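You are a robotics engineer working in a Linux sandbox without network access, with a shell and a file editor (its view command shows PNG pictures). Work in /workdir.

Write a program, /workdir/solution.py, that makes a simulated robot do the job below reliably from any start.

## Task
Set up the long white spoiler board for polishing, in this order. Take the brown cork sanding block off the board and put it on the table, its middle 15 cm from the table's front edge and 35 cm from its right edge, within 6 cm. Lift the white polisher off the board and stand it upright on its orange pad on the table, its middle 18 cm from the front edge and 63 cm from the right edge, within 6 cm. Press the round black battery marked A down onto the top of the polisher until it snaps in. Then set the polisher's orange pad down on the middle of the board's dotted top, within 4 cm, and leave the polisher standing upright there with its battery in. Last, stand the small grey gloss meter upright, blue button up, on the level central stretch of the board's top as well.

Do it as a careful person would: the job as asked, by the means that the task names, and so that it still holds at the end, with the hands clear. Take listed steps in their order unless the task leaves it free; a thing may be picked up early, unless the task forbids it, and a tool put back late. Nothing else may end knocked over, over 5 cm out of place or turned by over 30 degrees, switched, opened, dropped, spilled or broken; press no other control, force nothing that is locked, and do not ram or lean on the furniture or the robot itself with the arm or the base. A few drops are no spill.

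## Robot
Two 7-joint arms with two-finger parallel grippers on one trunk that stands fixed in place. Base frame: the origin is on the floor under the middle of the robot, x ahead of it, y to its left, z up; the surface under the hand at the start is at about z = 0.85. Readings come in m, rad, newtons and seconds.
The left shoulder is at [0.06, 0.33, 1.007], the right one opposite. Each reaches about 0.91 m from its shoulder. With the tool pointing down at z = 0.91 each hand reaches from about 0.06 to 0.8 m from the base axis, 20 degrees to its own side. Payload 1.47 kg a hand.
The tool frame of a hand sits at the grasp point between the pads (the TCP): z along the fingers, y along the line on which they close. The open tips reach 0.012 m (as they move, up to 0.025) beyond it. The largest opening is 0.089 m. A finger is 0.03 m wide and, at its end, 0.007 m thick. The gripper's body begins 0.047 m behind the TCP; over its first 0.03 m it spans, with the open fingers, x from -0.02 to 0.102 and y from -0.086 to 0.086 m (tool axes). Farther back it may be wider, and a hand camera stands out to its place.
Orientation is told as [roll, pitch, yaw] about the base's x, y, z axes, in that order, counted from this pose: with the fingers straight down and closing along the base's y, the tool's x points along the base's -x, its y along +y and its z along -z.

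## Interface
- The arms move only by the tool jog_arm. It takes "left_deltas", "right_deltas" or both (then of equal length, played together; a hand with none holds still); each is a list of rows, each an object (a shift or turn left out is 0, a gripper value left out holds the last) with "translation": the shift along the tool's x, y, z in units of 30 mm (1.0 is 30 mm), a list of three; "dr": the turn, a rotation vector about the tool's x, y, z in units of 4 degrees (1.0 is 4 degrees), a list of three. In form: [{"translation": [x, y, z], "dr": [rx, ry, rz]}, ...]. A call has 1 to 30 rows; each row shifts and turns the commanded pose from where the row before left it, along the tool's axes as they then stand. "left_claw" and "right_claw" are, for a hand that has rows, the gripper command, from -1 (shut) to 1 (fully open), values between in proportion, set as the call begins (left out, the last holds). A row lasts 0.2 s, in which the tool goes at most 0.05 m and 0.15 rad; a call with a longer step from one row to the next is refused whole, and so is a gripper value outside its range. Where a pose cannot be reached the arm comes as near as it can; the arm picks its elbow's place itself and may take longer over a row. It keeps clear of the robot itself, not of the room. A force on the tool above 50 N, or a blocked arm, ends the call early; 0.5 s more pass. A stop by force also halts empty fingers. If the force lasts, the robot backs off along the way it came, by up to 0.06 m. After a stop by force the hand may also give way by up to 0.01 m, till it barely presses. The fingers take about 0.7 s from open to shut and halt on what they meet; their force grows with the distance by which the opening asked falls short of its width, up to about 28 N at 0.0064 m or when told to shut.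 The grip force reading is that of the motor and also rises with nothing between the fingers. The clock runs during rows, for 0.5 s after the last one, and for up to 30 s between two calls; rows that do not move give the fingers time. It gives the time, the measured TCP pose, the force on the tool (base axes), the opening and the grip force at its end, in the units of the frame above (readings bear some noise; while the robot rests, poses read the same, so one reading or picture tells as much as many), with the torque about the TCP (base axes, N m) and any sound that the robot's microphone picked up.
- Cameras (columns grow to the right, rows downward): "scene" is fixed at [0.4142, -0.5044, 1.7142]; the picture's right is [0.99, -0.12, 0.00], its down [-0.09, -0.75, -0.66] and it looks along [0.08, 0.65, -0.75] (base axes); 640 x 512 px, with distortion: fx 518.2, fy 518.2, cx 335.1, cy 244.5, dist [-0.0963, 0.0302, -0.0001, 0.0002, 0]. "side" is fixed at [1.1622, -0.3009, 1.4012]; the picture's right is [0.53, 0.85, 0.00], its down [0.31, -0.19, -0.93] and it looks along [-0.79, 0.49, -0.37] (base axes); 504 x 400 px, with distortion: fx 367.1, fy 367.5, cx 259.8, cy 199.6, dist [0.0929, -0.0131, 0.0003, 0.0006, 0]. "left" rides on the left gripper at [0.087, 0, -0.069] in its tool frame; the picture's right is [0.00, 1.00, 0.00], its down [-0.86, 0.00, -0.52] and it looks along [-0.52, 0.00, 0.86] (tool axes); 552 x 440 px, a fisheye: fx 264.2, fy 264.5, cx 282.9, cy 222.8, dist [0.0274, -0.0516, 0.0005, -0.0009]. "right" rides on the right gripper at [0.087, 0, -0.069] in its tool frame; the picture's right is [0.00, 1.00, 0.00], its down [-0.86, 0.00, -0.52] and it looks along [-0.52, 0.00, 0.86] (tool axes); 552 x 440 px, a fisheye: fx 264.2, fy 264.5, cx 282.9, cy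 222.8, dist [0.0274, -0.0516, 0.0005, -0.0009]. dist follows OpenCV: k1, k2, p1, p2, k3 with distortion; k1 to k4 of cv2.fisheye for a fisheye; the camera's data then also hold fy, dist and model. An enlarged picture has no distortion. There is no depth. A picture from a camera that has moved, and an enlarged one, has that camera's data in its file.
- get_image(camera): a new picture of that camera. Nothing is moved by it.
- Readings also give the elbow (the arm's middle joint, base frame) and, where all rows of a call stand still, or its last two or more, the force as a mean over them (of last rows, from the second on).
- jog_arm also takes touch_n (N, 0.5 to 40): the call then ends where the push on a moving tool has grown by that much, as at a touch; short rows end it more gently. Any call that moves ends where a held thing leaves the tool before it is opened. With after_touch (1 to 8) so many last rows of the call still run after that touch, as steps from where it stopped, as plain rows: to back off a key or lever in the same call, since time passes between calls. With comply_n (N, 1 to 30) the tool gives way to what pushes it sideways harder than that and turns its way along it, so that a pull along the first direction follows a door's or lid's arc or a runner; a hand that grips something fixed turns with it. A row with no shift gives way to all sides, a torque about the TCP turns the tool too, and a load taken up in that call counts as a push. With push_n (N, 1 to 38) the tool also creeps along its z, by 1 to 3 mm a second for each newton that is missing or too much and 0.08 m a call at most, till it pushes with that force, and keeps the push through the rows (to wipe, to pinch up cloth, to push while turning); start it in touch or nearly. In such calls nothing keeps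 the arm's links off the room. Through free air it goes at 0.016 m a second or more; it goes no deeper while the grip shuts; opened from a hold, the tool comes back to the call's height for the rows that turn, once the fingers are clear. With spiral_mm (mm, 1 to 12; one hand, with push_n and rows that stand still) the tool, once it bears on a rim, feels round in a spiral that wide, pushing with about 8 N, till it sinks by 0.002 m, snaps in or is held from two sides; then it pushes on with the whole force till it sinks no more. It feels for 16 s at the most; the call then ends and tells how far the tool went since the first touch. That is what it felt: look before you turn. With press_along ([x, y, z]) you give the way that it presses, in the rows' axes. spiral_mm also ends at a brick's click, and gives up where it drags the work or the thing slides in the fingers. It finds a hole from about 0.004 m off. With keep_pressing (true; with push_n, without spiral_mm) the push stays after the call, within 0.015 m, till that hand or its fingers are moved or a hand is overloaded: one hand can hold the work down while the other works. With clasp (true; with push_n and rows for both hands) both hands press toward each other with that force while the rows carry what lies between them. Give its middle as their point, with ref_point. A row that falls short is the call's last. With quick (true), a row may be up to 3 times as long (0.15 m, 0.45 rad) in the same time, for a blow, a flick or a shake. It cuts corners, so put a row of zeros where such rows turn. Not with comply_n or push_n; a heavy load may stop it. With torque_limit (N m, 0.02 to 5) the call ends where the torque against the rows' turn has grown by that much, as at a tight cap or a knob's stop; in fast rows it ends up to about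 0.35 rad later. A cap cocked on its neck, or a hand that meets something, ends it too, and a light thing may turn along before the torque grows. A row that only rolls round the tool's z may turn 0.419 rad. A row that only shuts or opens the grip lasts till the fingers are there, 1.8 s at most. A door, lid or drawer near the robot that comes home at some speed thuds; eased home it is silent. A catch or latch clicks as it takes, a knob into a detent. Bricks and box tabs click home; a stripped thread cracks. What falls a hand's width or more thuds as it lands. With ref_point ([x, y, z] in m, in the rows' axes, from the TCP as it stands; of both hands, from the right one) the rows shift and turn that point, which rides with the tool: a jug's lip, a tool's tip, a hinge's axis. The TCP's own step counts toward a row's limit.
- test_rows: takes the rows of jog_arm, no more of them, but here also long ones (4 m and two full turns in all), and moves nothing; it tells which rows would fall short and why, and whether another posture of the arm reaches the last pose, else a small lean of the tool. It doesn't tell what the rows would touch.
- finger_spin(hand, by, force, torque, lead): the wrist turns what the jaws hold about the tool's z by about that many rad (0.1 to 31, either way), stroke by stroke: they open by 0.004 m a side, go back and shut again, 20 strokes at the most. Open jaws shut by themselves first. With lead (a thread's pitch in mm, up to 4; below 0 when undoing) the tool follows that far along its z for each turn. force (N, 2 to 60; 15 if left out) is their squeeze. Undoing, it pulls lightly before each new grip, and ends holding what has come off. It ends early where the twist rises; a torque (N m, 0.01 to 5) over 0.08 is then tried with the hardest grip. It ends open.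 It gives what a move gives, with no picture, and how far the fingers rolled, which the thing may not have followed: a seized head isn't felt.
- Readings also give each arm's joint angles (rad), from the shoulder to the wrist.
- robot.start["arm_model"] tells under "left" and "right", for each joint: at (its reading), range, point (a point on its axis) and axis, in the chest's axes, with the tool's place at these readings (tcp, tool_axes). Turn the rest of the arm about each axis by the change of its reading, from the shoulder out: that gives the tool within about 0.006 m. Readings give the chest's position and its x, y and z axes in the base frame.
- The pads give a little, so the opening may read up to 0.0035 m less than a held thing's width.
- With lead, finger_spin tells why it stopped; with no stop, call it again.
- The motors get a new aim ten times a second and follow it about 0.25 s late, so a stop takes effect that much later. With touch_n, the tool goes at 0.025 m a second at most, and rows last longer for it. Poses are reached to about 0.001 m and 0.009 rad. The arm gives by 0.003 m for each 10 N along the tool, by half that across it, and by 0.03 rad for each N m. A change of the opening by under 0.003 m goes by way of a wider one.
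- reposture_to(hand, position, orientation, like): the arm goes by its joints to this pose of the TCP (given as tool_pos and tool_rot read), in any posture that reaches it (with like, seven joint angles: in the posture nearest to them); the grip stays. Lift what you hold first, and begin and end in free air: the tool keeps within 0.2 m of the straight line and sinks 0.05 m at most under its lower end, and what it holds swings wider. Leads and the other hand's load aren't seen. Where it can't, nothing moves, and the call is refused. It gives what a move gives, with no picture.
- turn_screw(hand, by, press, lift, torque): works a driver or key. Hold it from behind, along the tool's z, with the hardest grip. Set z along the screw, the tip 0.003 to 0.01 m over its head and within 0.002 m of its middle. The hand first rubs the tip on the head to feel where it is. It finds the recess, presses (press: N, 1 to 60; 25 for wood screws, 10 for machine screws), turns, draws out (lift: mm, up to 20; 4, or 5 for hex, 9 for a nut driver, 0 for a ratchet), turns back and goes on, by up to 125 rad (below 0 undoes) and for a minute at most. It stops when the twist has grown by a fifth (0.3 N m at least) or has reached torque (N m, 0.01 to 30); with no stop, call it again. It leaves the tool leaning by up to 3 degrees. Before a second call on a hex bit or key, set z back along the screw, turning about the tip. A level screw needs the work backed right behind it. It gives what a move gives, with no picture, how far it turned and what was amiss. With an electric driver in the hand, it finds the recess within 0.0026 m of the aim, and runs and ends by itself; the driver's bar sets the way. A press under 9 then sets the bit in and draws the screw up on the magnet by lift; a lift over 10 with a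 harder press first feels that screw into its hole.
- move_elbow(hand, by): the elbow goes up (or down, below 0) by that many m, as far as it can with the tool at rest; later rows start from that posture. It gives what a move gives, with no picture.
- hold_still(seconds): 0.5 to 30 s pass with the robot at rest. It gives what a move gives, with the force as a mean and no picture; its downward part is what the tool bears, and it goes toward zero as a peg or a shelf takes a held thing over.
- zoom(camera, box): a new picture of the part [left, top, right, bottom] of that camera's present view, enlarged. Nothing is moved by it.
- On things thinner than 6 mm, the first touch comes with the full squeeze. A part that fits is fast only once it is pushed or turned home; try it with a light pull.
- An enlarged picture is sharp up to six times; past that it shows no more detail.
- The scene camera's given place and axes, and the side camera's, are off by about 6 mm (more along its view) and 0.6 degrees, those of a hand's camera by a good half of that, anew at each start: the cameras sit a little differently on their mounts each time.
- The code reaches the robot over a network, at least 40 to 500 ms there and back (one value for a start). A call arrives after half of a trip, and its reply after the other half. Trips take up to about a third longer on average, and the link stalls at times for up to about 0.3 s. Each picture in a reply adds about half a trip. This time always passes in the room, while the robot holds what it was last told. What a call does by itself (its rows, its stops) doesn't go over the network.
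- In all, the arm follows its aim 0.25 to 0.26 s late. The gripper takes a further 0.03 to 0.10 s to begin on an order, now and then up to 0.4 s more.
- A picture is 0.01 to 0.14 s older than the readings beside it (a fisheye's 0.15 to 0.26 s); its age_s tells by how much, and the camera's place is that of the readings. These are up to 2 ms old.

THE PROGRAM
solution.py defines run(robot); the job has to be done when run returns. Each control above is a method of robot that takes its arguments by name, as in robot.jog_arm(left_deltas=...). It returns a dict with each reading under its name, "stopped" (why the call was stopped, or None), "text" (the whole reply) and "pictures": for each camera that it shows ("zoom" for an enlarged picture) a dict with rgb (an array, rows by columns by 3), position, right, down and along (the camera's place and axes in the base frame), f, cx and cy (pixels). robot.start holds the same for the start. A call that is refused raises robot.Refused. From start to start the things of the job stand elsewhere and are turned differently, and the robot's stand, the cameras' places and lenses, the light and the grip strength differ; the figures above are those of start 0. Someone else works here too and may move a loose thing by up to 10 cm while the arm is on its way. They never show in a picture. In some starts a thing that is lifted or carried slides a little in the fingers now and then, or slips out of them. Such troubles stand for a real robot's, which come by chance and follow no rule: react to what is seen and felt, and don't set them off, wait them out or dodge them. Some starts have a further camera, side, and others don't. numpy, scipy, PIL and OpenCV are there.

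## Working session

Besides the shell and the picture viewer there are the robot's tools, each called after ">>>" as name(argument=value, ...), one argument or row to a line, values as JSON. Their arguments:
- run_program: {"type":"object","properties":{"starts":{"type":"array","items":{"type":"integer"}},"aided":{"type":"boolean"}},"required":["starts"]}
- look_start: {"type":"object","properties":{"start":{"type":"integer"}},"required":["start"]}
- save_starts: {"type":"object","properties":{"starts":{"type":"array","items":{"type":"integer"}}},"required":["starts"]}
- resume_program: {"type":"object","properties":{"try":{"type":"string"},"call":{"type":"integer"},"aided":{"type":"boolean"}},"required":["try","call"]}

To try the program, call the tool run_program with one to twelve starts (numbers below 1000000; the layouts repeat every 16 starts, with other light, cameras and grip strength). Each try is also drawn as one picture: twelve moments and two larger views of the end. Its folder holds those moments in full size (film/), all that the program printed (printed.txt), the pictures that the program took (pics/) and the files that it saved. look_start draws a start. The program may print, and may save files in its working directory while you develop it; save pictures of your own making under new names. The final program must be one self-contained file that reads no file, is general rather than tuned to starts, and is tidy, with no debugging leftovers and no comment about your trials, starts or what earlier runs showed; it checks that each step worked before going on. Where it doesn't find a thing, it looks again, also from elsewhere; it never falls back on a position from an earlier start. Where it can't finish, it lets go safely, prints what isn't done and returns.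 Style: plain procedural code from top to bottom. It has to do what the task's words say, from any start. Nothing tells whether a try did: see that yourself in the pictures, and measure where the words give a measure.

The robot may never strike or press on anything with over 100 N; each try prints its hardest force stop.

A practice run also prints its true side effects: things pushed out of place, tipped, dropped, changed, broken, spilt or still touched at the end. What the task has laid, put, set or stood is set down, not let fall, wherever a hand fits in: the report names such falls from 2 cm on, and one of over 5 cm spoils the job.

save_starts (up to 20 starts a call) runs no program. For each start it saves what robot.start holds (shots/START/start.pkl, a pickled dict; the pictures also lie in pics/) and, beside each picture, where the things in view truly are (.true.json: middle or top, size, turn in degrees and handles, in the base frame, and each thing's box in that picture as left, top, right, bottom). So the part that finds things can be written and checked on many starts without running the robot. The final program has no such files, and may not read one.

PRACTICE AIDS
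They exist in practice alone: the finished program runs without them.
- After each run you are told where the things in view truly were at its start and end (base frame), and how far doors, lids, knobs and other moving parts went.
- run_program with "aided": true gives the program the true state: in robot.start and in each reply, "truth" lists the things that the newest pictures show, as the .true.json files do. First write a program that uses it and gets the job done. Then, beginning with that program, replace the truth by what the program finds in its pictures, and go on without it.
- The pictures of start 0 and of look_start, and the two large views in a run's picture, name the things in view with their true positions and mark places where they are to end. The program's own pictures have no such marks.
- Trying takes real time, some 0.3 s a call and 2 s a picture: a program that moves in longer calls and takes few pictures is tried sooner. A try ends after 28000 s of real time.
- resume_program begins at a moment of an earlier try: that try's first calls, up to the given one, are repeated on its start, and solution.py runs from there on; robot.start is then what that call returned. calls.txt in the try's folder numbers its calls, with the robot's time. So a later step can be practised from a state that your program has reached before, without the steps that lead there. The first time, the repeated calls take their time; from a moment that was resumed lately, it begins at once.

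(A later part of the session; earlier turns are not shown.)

```bash
cd /workdir && cat build.sh && wc -l src/*.py && cat src/a_head.py src/b_plan.py
```

```text
#!/bin/sh
cd /workdir
cat src/a_head.py src/b_plan.py src/c_move.py src/d_see.py src/d_look.py src/e_job.py > solution.py
[ "$1" = dev ] && cat src/z_dev.py >> solution.py
python -c "import solution" && wc -l solution.py
   61 src/a_head.py
  296 src/b_plan.py
   89 src/c_move.py
   87 src/d_look.py
  275 src/d_see.py
   58 src/d_truth.py
  506 src/e_job.py
   55 src/z_dev.py
 1427 total
"""Set up the spoiler board for polishing.

A pose is [x, y, z, roll, pitch, yaw] as the robot reads it. A thing is a dict with the middle of its
foot ("at"), its "yaw", its "lie" and its "size". All that is known of the room is kept in one dict, w.
"""
import contextlib
import functools
import itertools

import cv2
import numpy as np
from scipy.optimize import least_squares, minimize
from scipy.spatial.distance import cdist
from scipy.spatial.transform import Rotation

TABLE_Z = 0.85
BOARD_HEIGHT = 0.11
SIZES = {"block": (0.11, 0.062, 0.03), "meter": (0.116, 0.038, 0.066),
         "battery": (0.075, 0.075, 0.031), "polisher": (0.078, 0.078, 0.202), "tin": (0.106, 0.106, 0.036)}
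WEIGHTS = {"block": 0.8, "meter": 3.2, "battery": 1.8, "polisher": 11.7}
LONG_THINGS = ("block", "meter")
# A lie is a thing's roll, pitch and yaw from upright, in degrees. For each lie of a fallen meter:
# its lie and its change of yaw after a quarter turn that brings its back end up.
UPRIGHT, ON_END = (0, 0, 0), (0, 90, 180)
FALLEN = {(90, 0, 0): (ON_END, 90), (-90, 0, 0): (ON_END, -90), ON_END: (UPRIGHT, 180), (0, -90, 0): (UPRIGHT, 0)}
SWITCH_HEIGHT = 0.118
POLISHER_WAIST = 0.07
SPIGOT = 0.007
HOVER = 0.05
FULL_OPENING = 0.089
TOOL_DOWN = np.diag([-1.0, 1.0, -1.0])
UP = np.array([0.0, 0.0, 1.0])
POINTING_DOWN = (1.0, -0.1, -0.6, 1.6, 0.0, 1.6, 0.0)
POINTING_AHEAD = (1.3, -0.1, -0.7, 2.3, -1.9, 0.8, -0.8)
SIDE = {"left": 1, "right": -1}
OTHER = {"left": "right", "right": "left"}
CAMERA_PLACE = np.array([0.087, 0.0, -0.069])
FIELD_OF_VIEW = 1.04
# High poses from which to look the room over: hand, x, y, z and pitch.
LOOKOUTS = (("right", 0.36, -0.25, 1.27, 0.0), ("left", 0.46, 0.2, 1.27, -0.35),
            ("right", 0.32, -0.36, 1.33, 0.15), ("left", 0.42, 0.33, 1.33, -0.3),
            ("left", 0.44, 0.06, 1.33, -0.3), ("right", 0.3, -0.2, 1.36, -0.1))

# What is looked for: colour, weight, and (length, width, ahead of the middle, low, high, covered ends).
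PARTS = {"block": [("cork", 1.0, (0.1096, 0.0615, 0, 0.0045, 0.0272))],
         "battery": [("black", 1.0, (0.0746, 0.0746, 0, 0.005, 0.0253))],
         "polisher": [("orange", 0.4, (0.072, 0.072, 0, 0.002, 0.035, "high")),
                      ("black", 0.4, (0.073, 0.073, 0, 0.03, 0.0677, "low high")),
                      ("black", 0.2, (0.073, 0.073, 0, 0.174, 0.202, "low"))],
         "meter": [("blue", 0.35, (0.015, 0.015, 0.028, 0.0667, 0.0723)),
                   ("grey", 0.45, (0.1127, 0.036, 0, 0.006, 0.0645)),
                   ("light", 0.2, (0.1127, 0.036, 0, 0.006, 0.0645))],
         "cup": [("black", 1.0, (0.073, 0.073, 0, 0.174, 0.202, "low"))],
         "tin": [("red", 1.0, (0.101, 0.101, 0, 0.025, 0.033))]}
LEAST_CONTRAST = {"block": 0.6, "battery": 0.45, "polisher": 0.35, "meter": 0.45, "cup": 0.5, "tin": 0.6}


class Unfinished(Exception):
    """A step cannot be completed."""


# ---------------------------------------------------------------- geometry and the arms

def wrap(angle, period=2 * np.pi):
    return (angle + period / 2) % period - period / 2


def heading(yaw):
    return np.array([np.cos(yaw), np.sin(yaw), 0.0])


def yawed(yaw):
    return Rotation.from_euler("z", yaw).as_matrix()


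def lie_axes(lie):
    return Rotation.from_euler("xyz", lie, degrees=True).as_matrix()


def laid(thing, lie):
    """The same thing, lying another way."""
    return {**thing, "lie": lie, "size": np.abs(lie_axes(lie) @ lie_axes(thing["lie"]).T).round() @ thing["size"]}


def point_in(frame, ahead, left):
    return frame["at"] + yawed(frame["yaw"]) @ [ahead, left, 0]


def local_to(frame, points):
    """Base points as ahead, left and up from the place of a thing, the table or the board."""
    return (points - frame["at"]) @ yawed(frame["yaw"])


def axes_of(pose):
    """The tool's axes, as columns, for one pose or many."""
    return Rotation.from_euler("xyz", np.asarray(pose)[..., 3:]).as_matrix() @ TOOL_DOWN


def shifted(pose, by):
    return np.concatenate([pose[..., :3] + by, pose[..., 3:]], axis=-1)


def backed_off(pose, by):
    return shifted(pose, -by * axes_of(pose)[..., 2])


def pose_of(w, hand):
    return np.array([*w["now"][hand + "_tool_pos"], *w["now"][hand + "_tool_rot"]])


def joints_of(w, hand):
    return np.array(w["now"][hand + "_joint angles"])


def arm_chain(w, hand, joints):
    """Tool places, tool axes, joint points and joint axes for rows of joint angles."""
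    model = w["arms"][hand]
    turn = np.tile(np.array(w["now"]["chest axes"]).T, (len(joints), 1, 1))
    origin = np.tile(w["now"]["chest position"], (len(joints), 1))
    points, axes = [], []
    for i in range(7):
        point, axis = np.array(model["point"][i]), np.array(model["axis"][i])
        points.append(origin + turn @ point)
        axes.append(turn @ axis)
        turn = turn @ Rotation.from_rotvec(np.outer(joints[:, i] - model["at"][i], axis)).as_matrix()
        origin = points[-1] - turn @ point
    return (origin + turn @ np.array(model["tcp"]), turn @ np.array(model["tool_axes"]).T,
            np.stack(points, 1), np.stack(axes, 1))


def tip_reach(opening):
    """How far the fingertips stand beyond the TCP."""
    return 0.025 - 0.0635 + np.sqrt(0.0635 ** 2 - (max(opening - 0.012, 0) / 2) ** 2)


def hand_balls(opening):
    """The hand as balls [x, y, z, radius] in the tool's axes."""
    tip, half = tip_reach(opening), opening / 2
    knuckle = np.interp(opening, [0, 0.044, 0.089], [0.052, 0.072, 0.086]) - 0.008
    balls = [[0.093, 0, -0.079, 0.02], [0.062, 0, -0.103, 0.01], [-0.044, 0, -0.097, 0.028],
             [0, 0, -0.068, 0.021], [0, 0, -0.19, 0.042], [0, 0, -0.24, 0.048]]
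    for s in (1, -1):
        balls += [[x, s * (half + 0.005), tip - 0.0045, 0.0045] for x in (-0.011, 0.011)]
        balls += [[x, s * (half + 0.007), tip - z, 0.0065] for x in (-0.009, 0.009) for z in (0.016, 0.029)]
        balls += [[0, s * (half + 0.011), tip - 0.044, 0.011], [0, s * knuckle, tip - 0.072, 0.01],
                  [0, s * (half + 0.007 + knuckle) / 2, tip - 0.057, 0.009], [0, s * 0.031, -0.068, 0.021],
                  [0, s * 0.024, -0.1, 0.03], [0, s * 0.014, -0.14, 0.038]]
    return np.array(balls)


def arm_balls(points):
    """The forearm and elbow as balls in the base frame."""
    share = np.linspace(0, 1, 5)[:, None]
    middles = points[:, None, 3] * (1 - share) + points[:, None, 5] * share
    return np.concatenate([middles, np.full(middles.shape[:2] + (1,), 0.065)], axis=2)


def body_balls(w, hand, joints, tool_balls):
    place, turn, points, _ = arm_chain(w, hand, joints)
    middles = place[:, None] + tool_balls[:, :3] @ turn.transpose(0, 2, 1)
    radii = np.broadcast_to(tool_balls[:, 3:], middles.shape[:2] + (1,))
    return np.concatenate([np.concatenate([middles, radii], axis=2), arm_balls(points)], axis=1)


def outline_points(thing, count=24):
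    """Points round a thing's foot and round its top."""
    length, width, height = thing["size"]
    if length == width:
        angles = np.arange(count) * 2 * np.pi / count
        ring = np.c_[np.cos(angles), np.sin(angles)] * width / 2
    else:
        ring = np.array([[x * length / 2, y * width / 2] for x in (-1, 0, 1) for y in (-1, 1)])
    local = np.array([[x, y, z] for z in (0, height) for x, y in ring])
    return thing["at"] + local @ yawed(thing["yaw"]).T


def load_balls(thing, grasp):
    """A thing that is gripped at this pose, as balls in the tool's axes, with room for it to slide down."""
    foot, top = np.split(outline_points(thing, 8), 2)
    local = (np.vstack([foot - 0.02 * UP, (foot + top) / 2, top]) - grasp[:3]) @ axes_of(grasp)
    return np.c_[local, np.zeros(len(local))]


def gap_to_thing(thing, points):
    length, width, height = thing["size"]
    local = local_to(thing, points) - UP * height / 2
    if length == width:
        over = np.stack([np.hypot(local[..., 0], local[..., 1]) - width / 2,
                         np.abs(local[..., 2]) - height / 2], axis=-1)
    else:
        over = np.abs(local) - np.array(thing["size"]) / 2
    return np.linalg.norm(np.maximum(over, 0), axis=-1) + np.minimum(over.max(axis=-1), 0)


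def board_lip(along):
    """Where the board's overhanging front lip runs, at this distance from its middle."""
    return np.interp(np.abs(along), [0, 0.19, 0.24, 0.3, 0.39, 0.5, 0.55],
                     [-0.103, -0.095, -0.088, -0.075, -0.047, -0.007, 0.023])


def gap_to_board(w, points):
    """The board bows back and droops toward its ends, and its front face slopes down to the lip."""
    local = local_to(w["board"], points)
    deep, along = local[..., 0], np.abs(local[..., 1])
    above = local[..., 2] + np.interp(along, [0.38, 0.45, 0.55], [0, 0.015, 0.06])
    over_lip = local[..., 2] + np.interp(along, [0.12, 0.18, 0.3, 0.39, 0.5], [0.018, 0.026, 0.026, 0.034, 0.055])
    slope = np.interp(along, [0.3, 0.36, 0.42, 0.5], [0.7, 0.42, 0.42, 0.9]) * (over_lip > 0)
    before = (board_lip(along) + slope * np.minimum(over_lip, 0.03) - deep) / np.hypot(1, slope)
    under = np.minimum(-over_lip - 0.015, -0.05 - deep)
    over = np.stack([np.maximum(above, under), before, along - 0.58], axis=-1)
    return np.linalg.norm(np.maximum(over, 0), axis=-1) + np.minimum(over.max(axis=-1), 0)


def gap_to_room(w, points, without=()):
    """Distance from points to the table, the screen at its right edge, the board and the things."""
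    if not w["mapped"]:
        return points[..., 2] - TABLE_Z - 0.32
    local = local_to(w["table"], points)
    gaps = [local[..., 2], np.maximum(local[..., 1], 0.2 - local[..., 0]), gap_to_board(w, points)]
    gaps += [gap_to_thing(thing, points) for name, thing in w["things"].items() if name not in without]
    return np.min(gaps, axis=0)


def simulate(w, hand, joints, routes, tool_balls, without=(), steps=14):
    """Follow routes (route, waypoint, pose) as the arm would, by the least change of its joints.

    Gives, for each route and step, the joints, the margin left to the joints' ends (below zero
    where the pose is missed) and the least gap to the room and to the other arm.
    """
    limits = np.array(w["arms"][hand]["range"])
    limits[3] = [0.42, 3.0]
    other = body_balls(w, OTHER[hand], joints_of(w, OTHER[hand])[None], hand_balls(FULL_OPENING))[0]
    other = other[other[:, 3] > 0.015]
    q = np.array(np.broadcast_to(joints, (len(routes), 7)))
    trail, margins, gaps = [], [], []
    for leg, share in itertools.product(range(routes.shape[1] - 1), np.arange(1, steps + 1) / steps):
        aim = routes[:, leg] * (1 - share) + routes[:, leg + 1] * share
        aim_axes = axes_of(aim)
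        for _ in range(3):
            place, turn, points, axes = arm_chain(w, hand, q)
            twist = Rotation.from_matrix(aim_axes @ turn.transpose(0, 2, 1)).as_rotvec()
            error = np.c_[aim[:, :3] - place, twist]
            jacobian = np.concatenate([np.cross(axes, place[:, None] - points), axes], axis=2)
            square = jacobian.transpose(0, 2, 1) @ jacobian + 1e-4 * np.eye(6)
            q = q + np.clip((jacobian @ np.linalg.solve(square, error[..., None]))[..., 0], -0.4, 0.4)
        margin = np.minimum(q - limits[:, 0], limits[:, 1] - q).min(axis=1)
        margin = np.minimum(margin, 3 * (points[:, 3, 2] - points[:, 0, 2] - 0.08))
        margins.append(np.where(np.linalg.norm(error, axis=1) < 0.004, margin, -1))
        trail.append(q)
        if tool_balls is not None:
            balls = body_balls(w, hand, q, tool_balls)
            apart = cdist(balls[..., :3].reshape(-1, 3), other[:, :3]) - other[:, 3] - 0.04
            gap = np.minimum(gap_to_room(w, balls[..., :3], without), apart.min(axis=1).reshape(len(q), -1))
            gaps.append((gap - balls[..., 3]).min(axis=1))
    return np.stack(trail, 1), np.stack(margins, 1), np.array(gaps).T


def nearest_turn(start, goal):
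    """The goal with its yaw reached from the start the short way round."""
    goal = np.array(goal)
    goal[..., 5] = start[5] + wrap(goal[..., 5] - start[5])
    return goal


def poses_at(w, hand, joints):
    place, turn, _, _ = arm_chain(w, hand, joints)
    return np.c_[place, Rotation.from_matrix(turn @ TOOL_DOWN).as_euler("xyz")]


def rank_poses(w, hand, joints, poses, costs, way, tool_balls, without=(), least_gap=0.003):
    """Those of the poses that the arm can work at, best first, each as (cost, pose, posture on arrival).

    The arm sets out from the joints given, and tries each yaw both ways round.
    way(poses) gives the waypoints that the hand passes at the place.
    """
    start = poses_at(w, hand, np.array([joints]))[0]
    short = nearest_turn(start, poses)
    long = short - 2 * np.pi * np.outer(np.where(short[:, 5] > start[5], 1, -1), [0, 0, 0, 0, 0, 1])
    poses, costs = np.vstack([short, long]), np.tile(costs, 2)
    local = np.stack(way(poses), axis=1)
    direct = np.stack([np.broadcast_to(start, poses.shape), local[:, 0]], axis=1)
    arrival, margins, _ = simulate(w, hand, joints, direct, None, steps=16)
    costs = costs + 0.4 * (margins < 0.1).sum(axis=1) + 0.1 * np.abs(poses[:, 5] - start[5])
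    near = np.flatnonzero(margins[:, -1] > 0.1)
    if not len(near):
        return []
    poses, costs, arrival = poses[near], costs[near], arrival[near, -1]
    trail, margins, gaps = simulate(w, hand, arrival, local[near], tool_balls, without, steps=5)
    margin, gap = margins.min(axis=1), gaps.min(axis=1)
    costs += 4 * np.maximum(0.45 - margin, 0) + 150 * np.maximum(least_gap + 0.012 - gap, 0)
    costs += 2 * np.maximum(0.4 - trail[:, :, 5].min(axis=1), 0)
    return [(costs[i], poses[i], arrival[i]) for i in np.argsort(costs) if margin[i] > 0.1 and gap[i] > least_gap]


def random_routes(w, hand, start, joints, goal, posture, count, spread, level):
    """Routes of seven poses, from direct to roundabout.

    A level route keeps the tool's tilt. Else half of them follow the joints' own way to the posture.
    """
    random = np.random.default_rng(count)
    goals = np.tile(nearest_turn(start, goal), (count, 1, 1))
    goals[2::3, 0, 5] -= 2 * np.pi * np.sign(goals[0, 0, 5] - start[5])
    share = np.sort(random.uniform(-0.3, 1.3, (count, 2, 1)).clip(0, 1), axis=1)
    share[:3] = [[1 / 3], [2 / 3]]
    scale = spread * np.linspace(0, 1, count)[:, None, None] * min(1, 0.3 + 4 * np.linalg.norm(goals[0] - start))
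    vias = start + share * (goals - start)
    vias += scale * random.normal(0, 1, (count, 2, 6)) * [0.1, 0.1, 0.03, 0, 0 if level else 0.3, 0.5]
    vias[:, :, 2] += scale[:, 0] * random.uniform(0, 0.25, (count, 1))
    vias[1::2, :, 2] = vias[1::2, :, 2].max(axis=1, keepdims=True)
    vias[:, :, 4] = vias[:, :, 4].clip(-1.4, 1.4)
    corners = np.concatenate([np.tile(start, (count, 1, 1)), vias, goals], axis=1)
    routes = np.repeat(corners, 2, axis=1)
    routes = (routes[:, 1:] + routes[:, :-1]) / 2
    if level:
        return routes
    share = np.linspace(0, 1, 7)[:, None]
    bulge = scale * np.sin(np.pi * share)
    trail = joints + share * (posture - joints) + bulge * random.normal(0, 0.25, (count, 1, 7))
    jointwise = poses_at(w, hand, trail.reshape(-1, 7)).reshape(count, 7, 6)
    jointwise[:, :, 2] += bulge[..., 0] * random.uniform(0, 0.25, (count, 1))
    jointwise[:, 0], jointwise[:, -1] = start, goal
    jointwise[:, :, 5] = np.unwrap(jointwise[:, :, 5], axis=1)
    return np.vstack([routes, jointwise])


def plan_route(w, hand, start, joints, goal, posture, tool_balls, level=False):
    """Waypoints that lead clear of everything to the goal and end near the posture, or None."""
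    ends = np.array([[start, start], [goal, goal]])
    _, margins, gaps = simulate(w, hand, np.array([joints, posture]), ends, tool_balls, steps=1)
    least_margin, least_gap = min(0.1, margins[0, 0] - 0.03), min(0.02, gaps.min() - 0.004)

    def judge(routes, first_joints, steps):
        trail, margins, gaps = simulate(w, hand, first_joints, routes, tool_balls, steps=steps)
        legs = np.diff(routes, axis=1)
        astray = np.abs(trail[:, -1] - posture)[:, 3:].max(axis=1)
        costs = np.linalg.norm(legs[..., :3], axis=2).sum(axis=1) + 0.1 * np.abs(legs[..., 3:]).sum(axis=(1, 2))
        costs += 12 * np.maximum(0.045 - gaps, 0).mean(axis=1) + 10 * np.maximum(0.03 - gaps.min(axis=1), 0)
        costs += 2 * np.maximum(0.35 - margins.min(axis=1), 0) + 0.5 * astray
        costs += 0.1 * steps * np.abs(np.diff(trail, axis=1)).max(axis=(1, 2))
        safe = (gaps.min(axis=1) > least_gap) & (margins.min(axis=1) > least_margin) & (astray < 0.6)
        return np.where(safe, costs, np.inf)

    # The best routes are tried again, more finely and with the elbow swung a little to either side.
    place, _, points, axes = arm_chain(w, hand, joints[None])
    swing = np.linalg.svd(np.c_[np.cross(axes[0], place - points[0]), axes[0]].T)[2][-1]
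    for count, spread in ((45, 0.7), (240, 1.3)):
        routes = random_routes(w, hand, start, joints, goal, posture, count, spread, level)
        costs = judge(routes, joints, 6)
        routes = routes[np.argsort(costs)[:min(6, np.isfinite(costs).sum())]]
        if len(routes):
            swung = np.tile([joints - 0.03 * swing, joints + 0.03 * swing], (len(routes), 1))
            costs = judge(np.repeat(routes, 2, axis=0), swung, 14).reshape(-1, 2).max(axis=1)
            if np.isfinite(costs).any():
                return routes[np.argmin(costs), 1:]
    return None
```

```bash
cd /workdir && cat src/c_move.py src/d_see.py
```

```text
# ---------------------------------------------------------------- moving

def rows_through(start, waypoints, step):
    """Rows for jog_arm that lead through the waypoints, setting out and arriving gently."""
    poses = np.vstack([start, waypoints])
    legs = np.diff(poses, axis=0)
    effort = np.maximum(np.linalg.norm(legs[:, :3], axis=1) / step,
                        np.abs(legs[:, 3:]).sum(axis=1) / min(0.13, 4 * step + 0.01))
    marks = np.r_[0, np.cumsum(effort + 1e-9)]
    speeds = np.ones(int(marks[-1]) + 1)
    if step > 0.006:
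        speeds = np.r_[0.3, 0.7, speeds[2:], 0.7, 0.3] if len(speeds) > 2 else np.r_[speeds, 1.0]
    stations = np.r_[0, np.cumsum(speeds)] / speeds.sum() * marks[-1]
    path = np.stack([np.interp(stations, marks, column) for column in poses.T], axis=1)
    turns = axes_of(path)
    return [{"translation": (turn.T @ shift / 0.03).tolist(),
             "dr": (Rotation.from_matrix(turn.T @ after).as_rotvec(degrees=True) / 4).tolist()}
            for turn, after, shift in zip(turns, turns[1:], np.diff(path[:, :3], axis=0))]


def jog(w, hand, rows, **options):
    """Run rows; gives the reason if they were stopped."""
    for first in range(0, len(rows), 30):
        w["now"] = w["robot"].jog_arm(**{hand + "_deltas": rows[first:first + 30]}, **options)
        if w["now"]["stopped"]:
            return w["now"]["stopped"]
    return None


def slide_to(w, hand, goal, step=0.015, **options):
    """A short straight move, in one call, since a touch counts from the force at the call's start."""
    start = pose_of(w, hand)
    step = max(step, np.linalg.norm(goal[:3] - start[:3]) / 27)
    return jog(w, hand, rows_through(start, nearest_turn(start, goal), step), **options)


def settle_at(w, hand, goal):
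    """Take out what a move has left of the way to the goal."""
    for _ in range(2):
        if np.linalg.norm(pose_of(w, hand)[:3] - goal[:3]) > 0.0008:
            slide_to(w, hand, goal)


def set_opening(w, hand, opening):
    jog(w, hand, [{}, {}], **{hand + "_claw": float(np.clip(2 * opening / FULL_OPENING - 1, -1, 1))})
    jog(w, hand, [{}, {}, {}])


def opening_of(w, hand):
    return w["now"][hand + "_grip_width"]


def travel(w, hand, goal, posture, load=None):
    """Go to the goal through free air; tells whether the hand got there."""
    balls = hand_balls(opening_of(w, hand))
    if load is not None:
        balls = np.vstack([balls, load])
    route = plan_route(w, hand, pose_of(w, hand), joints_of(w, hand), goal, posture, balls, load is not None)
    if route is None:
        return False
    stopped = jog(w, hand, rows_through(pose_of(w, hand), route, 0.04 if load is None else 0.022))
    return not stopped and np.linalg.norm(pose_of(w, hand)[:3] - goal[:3]) < 0.025


def travel_to_any(w, hand, poses, costs, least_gap=0.02):
    """Bring the empty hand to the cheapest of these poses that it can get to."""
    ranked = rank_poses(w, hand, POINTING_DOWN, poses, costs, lambda p: [p, p],
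                        hand_balls(opening_of(w, hand)), least_gap=least_gap)
    return any(travel(w, hand, pose, posture) for _, pose, posture in ranked[:5])


def park(w, hand):
    """Bring an empty hand out of the way, in front of its shoulder."""
    poses = [[0.3, SIDE[hand] * 0.42, 1.25, 0, 0, SIDE[hand] * yaw] for yaw in (1.0, 2.0, 3.0, 4.0)]
    if np.linalg.norm(pose_of(w, hand)[:3] - poses[0][:3]) > 0.03 and not travel_to_any(w, hand, poses, np.zeros(4)):
        raise Unfinished("the " + hand + " arm finds no way back")


def untwist(w, hand):
    """Where the shoulder has drifted near its joints' ends, change to the twin posture with the same elbow."""
    if abs(joints_of(w, hand)[2]) > 1.9:
        park(w, hand)
        joints, pose = joints_of(w, hand), pose_of(w, hand).tolist()
        twin = [wrap(joints[0] + np.pi), -joints[1], wrap(joints[2] + np.pi), *joints[3:]]
        if abs(twin[2]) < abs(joints[2]):
            with contextlib.suppress(w["robot"].Refused):
                w["now"] = w["robot"].reposture_to(hand=hand, position=pose[:3], orientation=pose[3:], like=twin)


# ---------------------------------------------------------------- seeing

def ramp(values, low, high):
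    return np.clip((values - low) / (high - low), 0, 1)


def colour_maps(rgb):
    """How much each pixel looks like each material, with the table taken as white."""
    rgb = cv2.GaussianBlur(rgb.astype(np.float32), (0, 0), 0.7)
    logs = np.log(rgb + 10)
    light, peak = logs.mean(axis=2), rgb.max(axis=2)
    usable = (peak > 30) & (peak < 250)
    tones = logs - np.median(logs[usable & (light >= np.median(light[usable]))], axis=0)
    red, yellow = tones[..., 0] - tones[..., 1], tones[..., 1] - tones[..., 2]
    return {"light": tones.mean(axis=2),
            "cork": ramp(red + yellow, 0.08, 0.36) * ramp(yellow, 0.75, 0.55) * ramp(red, 0.6, 0.4),
            "orange": ramp(yellow, 0.2, 0.7),
            "red": ramp(red, 0.3, 0.8),
            "black": ramp(np.exp(tones.max(axis=2)), 1.0, 0.35),
            "grey": 2 * ramp(yellow, -0.03, 0.09) * ramp(yellow, 0.25, 0.14) * ramp(peak, 254, 244),
            "blue": ramp(-red - yellow, 0.12, 0.5)}


def view_of(hand, picture):
    axes = np.array([picture["right"], picture["down"], picture["along"]]).T
    return {"hand": hand, "lens": picture, "maps": colour_maps(picture["rgb"]),
            "given": (np.array(picture["position"]), axes / np.linalg.norm(axes, axis=0))}


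def camera_of(view, error):
    """The camera's place and axes, put right by the error (shift and turn) of its mount."""
    place, axes = view["given"]
    return place + axes @ error[:3], axes @ Rotation.from_rotvec(error[3:]).as_matrix()


def look_up(w, view, colour, points):
    """A colour map's values at a table of points; not a number outside the fisheye's picture."""
    place, axes = camera_of(view, w["mounts"][view["hand"]])
    lens, local = view["lens"], (points - place) @ axes
    off_axis = np.hypot(local[..., 0], local[..., 1]) + 1e-9
    angle = np.arctan2(off_axis, local[..., 2])
    scale = angle * np.polyval([*lens["dist"][::-1], 1], angle ** 2) / off_axis
    columns = np.where(angle < FIELD_OF_VIEW, lens["cx"] + lens["f"] * scale * local[..., 0], -10)
    rows = lens["cy"] + lens["fy"] * scale * local[..., 1]
    return cv2.remap(view["maps"][colour], columns.astype(np.float32), rows.astype(np.float32),
                     cv2.INTER_LINEAR, borderValue=np.nan)


def level_grid(xs, ys, z):
    return np.stack(np.broadcast_arrays(xs[:, None], ys, z), axis=-1)


def smoothed(image, sigma):
    """A blur that leaves out what is not in view."""
    seen = np.isfinite(image).astype(np.float32)
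    return cv2.GaussianBlur(np.nan_to_num(image), (0, 0), sigma) / (cv2.GaussianBlur(seen, (0, 0), sigma) + 1e-3)


def peaks_of(image, spacing, least):
    """Rows and columns of an image's local peaks, highest first."""
    rows, columns = np.nonzero((image >= cv2.dilate(image, np.ones((spacing, spacing)))) & (image > least))
    order = np.argsort(-image[rows, columns])
    return rows[order], columns[order]


def find_table(w, view):
    """The table's front right corner and its yaw, from the steps in brightness at its two edges."""
    def edge(origin, across, along, span):
        offsets = np.arange(0, 0.6, 0.002)
        points = origin + offsets[:, None, None] * across + np.arange(*span, 0.005)[:, None] * along
        light = np.minimum(look_up(w, view, "light", points), 0)
        steps = np.clip(np.nan_to_num(light[4:] - light[:-4]), 0, 0.3) * (light[4:] > -0.6)
        beyond = np.nan_to_num(light[np.minimum(np.arange(4, len(light)) + 12, len(light) - 1)], nan=-1) > -0.6
        strength = (steps * beyond).mean(axis=1) / 0.3
        return strength.max(), origin + across * offsets[2 + np.argmax(strength)]

    found = []
    for yaw in np.radians(np.arange(-12, 12.1, 0.5)):
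        ahead, left = heading(yaw), heading(yaw + np.pi / 2)
        front, point = edge(TABLE_Z * UP, ahead, left, (-0.35, 0.15))
        side, corner = edge(point - 0.85 * left, left, ahead, (0.02, 0.22))
        found.append((2 * front + side, min(front, side), corner, yaw))
    _, weaker, corner, yaw = max(found, key=lambda entry: entry[0])
    return {"at": corner, "yaw": yaw} if weaker > 0.4 else None


def find_dots(w, view):
    """Small dark spots on white, as points at the height of the board's top."""
    points = level_grid(np.arange(0.4, 1.0, 0.001), np.arange(-0.5, 0.9, 0.001), TABLE_Z + BOARD_HEIGHT)
    light = look_up(w, view, "light", points)
    depth = smoothed(light, 7) - smoothed(light, 2.5)
    circle = np.array([np.round(13 * heading(angle)) for angle in np.arange(16) * np.pi / 8], dtype=int)
    dots = []
    for row, column in zip(*peaks_of(depth[15:-15, 15:-15], 15, 0.04)):
        row, column = row + 15, column + 15
        ring = light[row + circle[:, 0], column + circle[:, 1]]
        if ring.min() > -0.3 and np.ptp(ring) < 1.5 * depth[row, column]:
            patch = np.s_[row - 4:row + 5, column - 4:column + 5]
            weights = np.maximum(depth[patch] - 0.6 * depth[row, column], 0)
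            dots.append(np.average(points[patch].reshape(-1, 3), axis=0, weights=weights.ravel()))
    return np.reshape(dots, (-1, 3))


def find_board(w, view):
    """The middle of the board's top, from the long strip of dots on it."""
    local = local_to(w["table"], find_dots(w, view))
    if len(local) < 12:
        return None
    for axis, extent in enumerate((0.145, 0.84)):
        within = np.abs(local[:, axis] - local[:, axis, None] - extent / 2) < extent / 2 + 1e-6
        local = local[within[np.argmax(within.sum(axis=1))]]
    if len(local) < 12 or (np.ptp(local[:, :2], axis=0) < [0.11, 0.75]).any():
        return None
    along = (local[:, 1].min() + local[:, 1].max()) / 2
    central = local[np.argsort(np.abs(local[:, 1] - along))[:10], 0]
    at = point_in(w["table"], (central.min() + central.max()) / 2, along) + BOARD_HEIGHT * UP
    # The board's ends droop, so a view from far to one side misplaces them.
    return {"at": at, "yaw": w["table"]["yaw"]} if abs(at[1] - view["given"][0][1]) < 0.2 else None


def calibrate(w, views):
    """Work out how each camera sits on its mount, by making the views agree on the board's level dots."""
    dots = [find_dots(w, view) for view in views]
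    dots = [found[(np.abs(local_to(w["board"], found)[:, :2]) < [0.085, 0.315]).all(axis=1)] for found in dots]
    pairs = [(a, b, *np.nonzero(cdist(dots[a], dots[b]) < 0.022))
             for a, b in itertools.combinations(range(len(views)), 2)]

    def misfit(errors):
        moved = []
        for view, points in zip(views, dots):
            place, axes = camera_of(view, errors[:6] if view["hand"] == "left" else errors[6:])
            rays = (points - view["given"][0]) @ view["given"][1] @ axes.T
            moved.append(place + rays * (points[:, 2:] - place[2]) / rays[:, 2:])
        apart = [(moved[a][i] - moved[b][j])[:, :2].ravel() / 0.0005 for a, b, i, j in pairs]
        return np.concatenate([*apart, errors / np.tile([0.003, 0.003, 0.005, 0.005, 0.005, 0.005], 2)])

    errors = least_squares(misfit, np.zeros(12), loss="soft_l1", f_scale=2, x_scale=0.004).x
    w["mounts"] = {"left": errors[:6], "right": errors[6:]}


def edges_of(length, width, ahead, low, high, covered=""):
    """Points on the edges of an upright box or cylinder, each with its tangent, its faces' normals and its way out.

    An end that another part covers has no face, so only the near half of its rim counts.
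    """
    if length == width:
        corners = np.array([width / 2 * heading(a) for a in np.arange(40) * np.pi / 20])
    else:
        corners = np.array([[x * length / 2, y * width / 2, 0] for x, y in ((1, 1), (-1, 1), (-1, -1), (1, -1))])
    sides = np.roll(corners, -1, axis=0) - corners
    normals = np.cross(sides, UP) / np.linalg.norm(sides, axis=1, keepdims=True)
    edges = []
    for corner, side, normal, before in zip(corners + [ahead, 0, 0], sides, normals, np.roll(normals, 1, axis=0)):
        for z, way, other, bare in ((low, side, -UP, "low" not in covered), (high, side, UP, "high" not in covered),
                                    (low, (high - low) * UP, before, True)):
            count = int(np.linalg.norm(way) / 0.006) + 1
            places = [corner + z * UP + way * (i + 0.5) / count for i in range(count)]
            edges += [[place, way / count, normal, other * bare, other + normal * bare] for place in places]
    return np.array(edges).transpose(1, 0, 2)


def outline_contrast(w, view, model, poses, band):
    """For poses [x, y, z, yaw] that lie close together: how well the outlines part their colours from the rest."""
    middle = poses.mean(axis=0)
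    eye = (view["given"][0] - middle[:3]) @ yawed(middle[3])
    turns = Rotation.from_euler("z", poses[:, 3]).as_matrix().transpose(0, 2, 1)
    total = np.zeros(len(poses))
    for colour, weight, width, edges in model:
        facing = ((edges[0] - eye) * edges[2:4]).sum(axis=2) < 0
        if (facing[0] == facing[1]).all():
            continue
        places, tangents, _, _, ways_out = edges[:, facing[0] != facing[1]]
        distances = np.linalg.norm(places - eye, axis=1, keepdims=True)
        across = np.cross(places - eye, tangents)
        shown = np.linalg.norm(across, axis=1, keepdims=True) + 1e-12
        across *= np.sign((across * ways_out).sum(axis=1, keepdims=True)) / shown
        across *= np.clip(band, 1.5 * distances / view["lens"]["f"], 0.35 * width)
        inside, outside = (look_up(w, view, colour, poses[:, None, :3] + beside @ turns)
                           for beside in (places - across, places + across))
        contrast = np.nan_to_num(5 * np.abs(inside - outside) if colour == "light" else inside - outside).clip(-0.3, 1)
        total += weight * np.average(contrast, axis=1, weights=(shown / distances ** 2)[:, 0])
    return total


def fit_outline(w, view, model, pose, spread, turning, rounds):
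    """Shift and turn a pose over its support to the best fit nearby. Gives its contrast and the pose."""
    random = np.random.default_rng(0)
    scatter = np.diag([spread, spread, 0, spread * turning]) ** 2
    for _ in range(rounds):
        poses = random.multivariate_normal(pose, scatter, 150)
        contrast = outline_contrast(w, view, model, poses, 0.7 * np.sqrt(scatter[0, 0] + scatter[1, 1]))
        best = poses[np.argsort(-contrast)[:15]]
        pose, scatter = best.mean(axis=0), 0.25 * scatter + np.cov(best.T)
    return outline_contrast(w, view, model, pose[None], 0.003 if rounds > 3 else 0.007)[0], pose


@functools.cache
def model_of(name, lie):
    """The parts of a thing that lies this way, each as its colour, weight, width and edges."""
    axes, size = lie_axes(lie), SIZES["meter"]
    rise = ((np.abs(axes) @ size)[2] * UP - size[2] * axes[:, 2]) / 2
    return [(colour, weight, part[1], edges_of(*part) @ axes.T + np.outer([1, 0, 0, 0, 0], rise)[:, None])
            for colour, weight, part in PARTS[name]]


def support_under(w, points):
    """The height that a thing at these points would rest at; not a number off the table."""
    over_table = (local_to(w["table"], points)[..., :2] > 0).all(axis=-1)
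    deep, along, _ = np.moveaxis(local_to(w["board"], points), -1, 0)
    over_board = (deep > board_lip(along)) & (deep < 0.085) & (np.abs(along) < 0.45)
    return np.where(over_board, w["board"]["at"][2], np.where(over_table, TABLE_Z, np.nan))


def mark_contrast(w, view, battery_foot):
    """How much brighter than the black around it the letter on a battery's top is."""
    span = np.arange(-0.014, 0.0141, 0.001)
    light = look_up(w, view, "light", battery_foot + level_grid(span, span, SIZES["battery"][2]))
    return np.ptp(np.percentile(np.nan_to_num(light, nan=-3), [30, 92]))


def fit_near(w, view, name, lie, pose, spread=0.006, rounds=9):
    return fit_outline(w, view, model_of(name, lie), pose, spread, 20 if name in LONG_THINGS else 0, rounds)


def locate(w, view, name, lie, last):
    """The contrast and the pose of a thing that lies this way in the view, or None.

    It is sought where it was last, and at blobs of its first part's colour on the table and the board,
    but not where the view only grazes them.
    """
    colour, _, (length, width, *_) = PARTS[name][0]
    rim = model_of(name, lie)[0][3][0]
    offset, height = rim.mean(axis=0) * [1, 1, 0], rim[:, 2].max() - np.ptp(rim[:, 2]) / 4
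    blobs = []
    for z in (TABLE_Z, w["board"]["at"][2]):
        points = level_grid(np.arange(0.15, 0.9, 0.004), np.arange(-0.6, 0.8, 0.004), z + height)
        image = look_up(w, view, colour, points)
        blob = smoothed(image, width / 0.016) - smoothed(image, length / 0.005)
        eye = view["given"][0]
        in_range = np.linalg.norm((points - eye)[..., :2], axis=-1) < 0.15 + 1.2 * (eye[2] - z)
        blob *= in_range & (support_under(w, points) == z)
        blobs += [(blob[i, j], *points[i, j, :2], z) for i, j in zip(*peaks_of(blob.astype(np.float32), 11, 0.1))]
    yaws = np.arange(16) * np.pi / 8 if name in LONG_THINGS else [0]
    seeds = [np.r_[place - yawed(yaw) @ offset, yaw] for _, *place in sorted(blobs, reverse=True)[:4] for yaw in yaws]
    rough = [fit_near(w, view, name, lie, seed, min(0.02, width / 4), 2) for seed in seeds]
    poses = [pose for _, pose in sorted(rough, key=lambda fit: -fit[0])[:3]]
    poses += [np.r_[last["at"], last["yaw"]]] if last else []
    fits = [fit_near(w, view, name, lie, pose) for pose in poses]
    doubt = 0 if lie == (last["lie"] if last else UPRIGHT) else 0.12
    fits = [(contrast - doubt, pose) for contrast, pose in fits if contrast - doubt > LEAST_CONTRAST[name]]
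    # An outline alone can mislead: the battery must show its letter, and the meter its button unless it lies as known.
    if name == "battery":
        fits = [fit for fit in fits if mark_contrast(w, view, fit[1][:3]) > 0.3]
    if name == "meter" and (doubt or lie == UPRIGHT):
        fits = [fit for fit in fits if outline_contrast(w, view, model_of(name, lie)[:1], fit[1][None], 0.003) > 0.05]
    return max(fits, key=lambda fit: fit[0], default=None)


def switch_bearing(w, views):
    """Which way the polisher's red switch faces, or None where no view shows it."""
    bearings = np.radians(np.arange(0, 360, 3))
    outward = np.array([heading(bearing) for bearing in bearings])
    axis = w["things"]["polisher"]["at"] + SWITCH_HEIGHT * UP
    points = axis + 0.039 * outward[:, None] + np.linspace(-0.006, 0.006, 5)[:, None] * UP
    redness = np.zeros(len(bearings))
    for view in views:
        toward = (view["given"][0] - axis) * [1, 1, 0]
        facing = outward @ toward > 0.4 * np.linalg.norm(toward)
        redness = np.fmax(redness, look_up(w, view, "red", points).mean(axis=1) * facing)
    if redness.max() < 0.4:
        return None
    x, y, _ = np.maximum(redness - 0.5 * redness.max(), 0) @ outward
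    return np.arctan2(y, x)
```

```bash
cd /workdir && cat src/d_look.py
```

```text
# ---------------------------------------------------------------- looking about

def take_view(w, hand):
    w["now"] = w["robot"].hold_still(seconds=0.5)
    return view_of(hand, w["robot"].get_image(camera=hand)["pictures"][hand])


def look_from(w, hand, x, y, z, pitch):
    poses = [[x, y, z, 0, pitch, yaw] for yaw in (0, 0.3, -0.3, 0.6, -0.6)]
    travel_to_any(w, hand, poses, np.abs(poses)[:, 5])
    return take_view(w, hand)


def look_at(w, hand, point, distance, facing, pitch=0.0):
    """A view of the point, with the hand's yaw and pitch as near to those given as the arm allows."""
    poses = np.array([[0, 0, 0, 0, tilt, facing + turn] for tilt in (-0.55, -0.3, 0, 0.3, 0.55)
                      for turn in np.radians(range(-150, 181, 30))])
    poses[:, :3] = point - axes_of(poses) @ (CAMERA_PLACE + distance * np.array([-0.3, 0, 0.95]))
    travel_to_any(w, hand, poses, 2 * np.abs(poses[:, 4] - pitch) + 2 * np.abs(poses[:, 5] - facing))
    return take_view(w, hand)


def notice(w, views, name):
    """Bring a thing's place up to date from the view that shows it best; tells whether any does."""
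    key = "polisher" if name == "cup" else name
    last = w["things"].get(key)
    lies = (UPRIGHT, *FALLEN) if name == "meter" else (UPRIGHT,)
    fits = [(*fit, lie) for view in views for lie in lies if (fit := locate(w, view, name, lie, last))]
    if fits:
        _, pose, lie = max(fits, key=lambda fit: fit[0])
        thing = laid(last or {"yaw": 0.0, "lie": UPRIGHT, "size": SIZES[key]}, lie)
        w["things"][key] = {**thing, "at": pose[:3], "yaw": pose[3] if name in LONG_THINGS else thing["yaw"]}
    return bool(fits)


def map_room(w, views):
    """Find the table, the board and the things; tells whether all that stands tall is known."""
    for name, finder in (("table", find_table), ("board", find_board)):
        found = next((frame for view in views if (frame := finder(w, view))), w.get(name))
        if found is None:
            return False
        w[name] = found
    for name in SIZES:
        notice(w, views, name)
    return "polisher" in w["things"]


def survey(w):
    """Look the room over from high up, then from behind the board to put the cameras right."""
    views = []
    for lookout in LOOKOUTS:
        views.append(look_from(w, *lookout))
        if len(views) > 1 and map_room(w, views):
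            break
    else:
        raise Unfinished("the table, the board or the polisher is not to be seen")
    w["mapped"] = True
    for hand, along in (("right", -0.3), ("left", 0.08)):
        park(w, OTHER[hand])
        views.append(look_at(w, hand, point_in(w["board"], -0.03, along), 0.28, np.pi, 0.3))
    calibrate(w, views)
    map_room(w, views)
    # The polisher's yaw is the way to come at it for the pads to miss its switch and the dial beside it.
    # A switch that no view shows is on the far side.
    w["things"]["polisher"]["yaw"] = (switch_bearing(w, views) or 0.0) + np.radians(30)


def search(w, hand, name):
    """Look for a thing round its last place, then all over the table and the board."""
    last = [w["things"][name]["at"]] if name in w["things"] else []
    places = [(hand, point, facing) for point in last for facing in (0, np.pi / 2, -np.pi / 2)]
    for side in (hand, OTHER[hand]):
        places += [(side, point_in(w["table"], 0.17, 0.63 + SIDE[side] * along), 0) for along in (0.05, 0.35)]
        places += [(side, point_in(w["board"], 0, SIDE[side] * 0.17), 0)]
    for side, point, facing in places:
        park(w, OTHER[side])
        if notice(w, [look_at(w, side, point, 0.4, facing)], name):
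            park(w, OTHER[hand])
            return
    raise Unfinished(f"the {name} is not to be seen standing on the table or the board")


def find(w, hand, name):
    if not notice(w, [take_view(w, hand)], name):
        search(w, hand, name)
```

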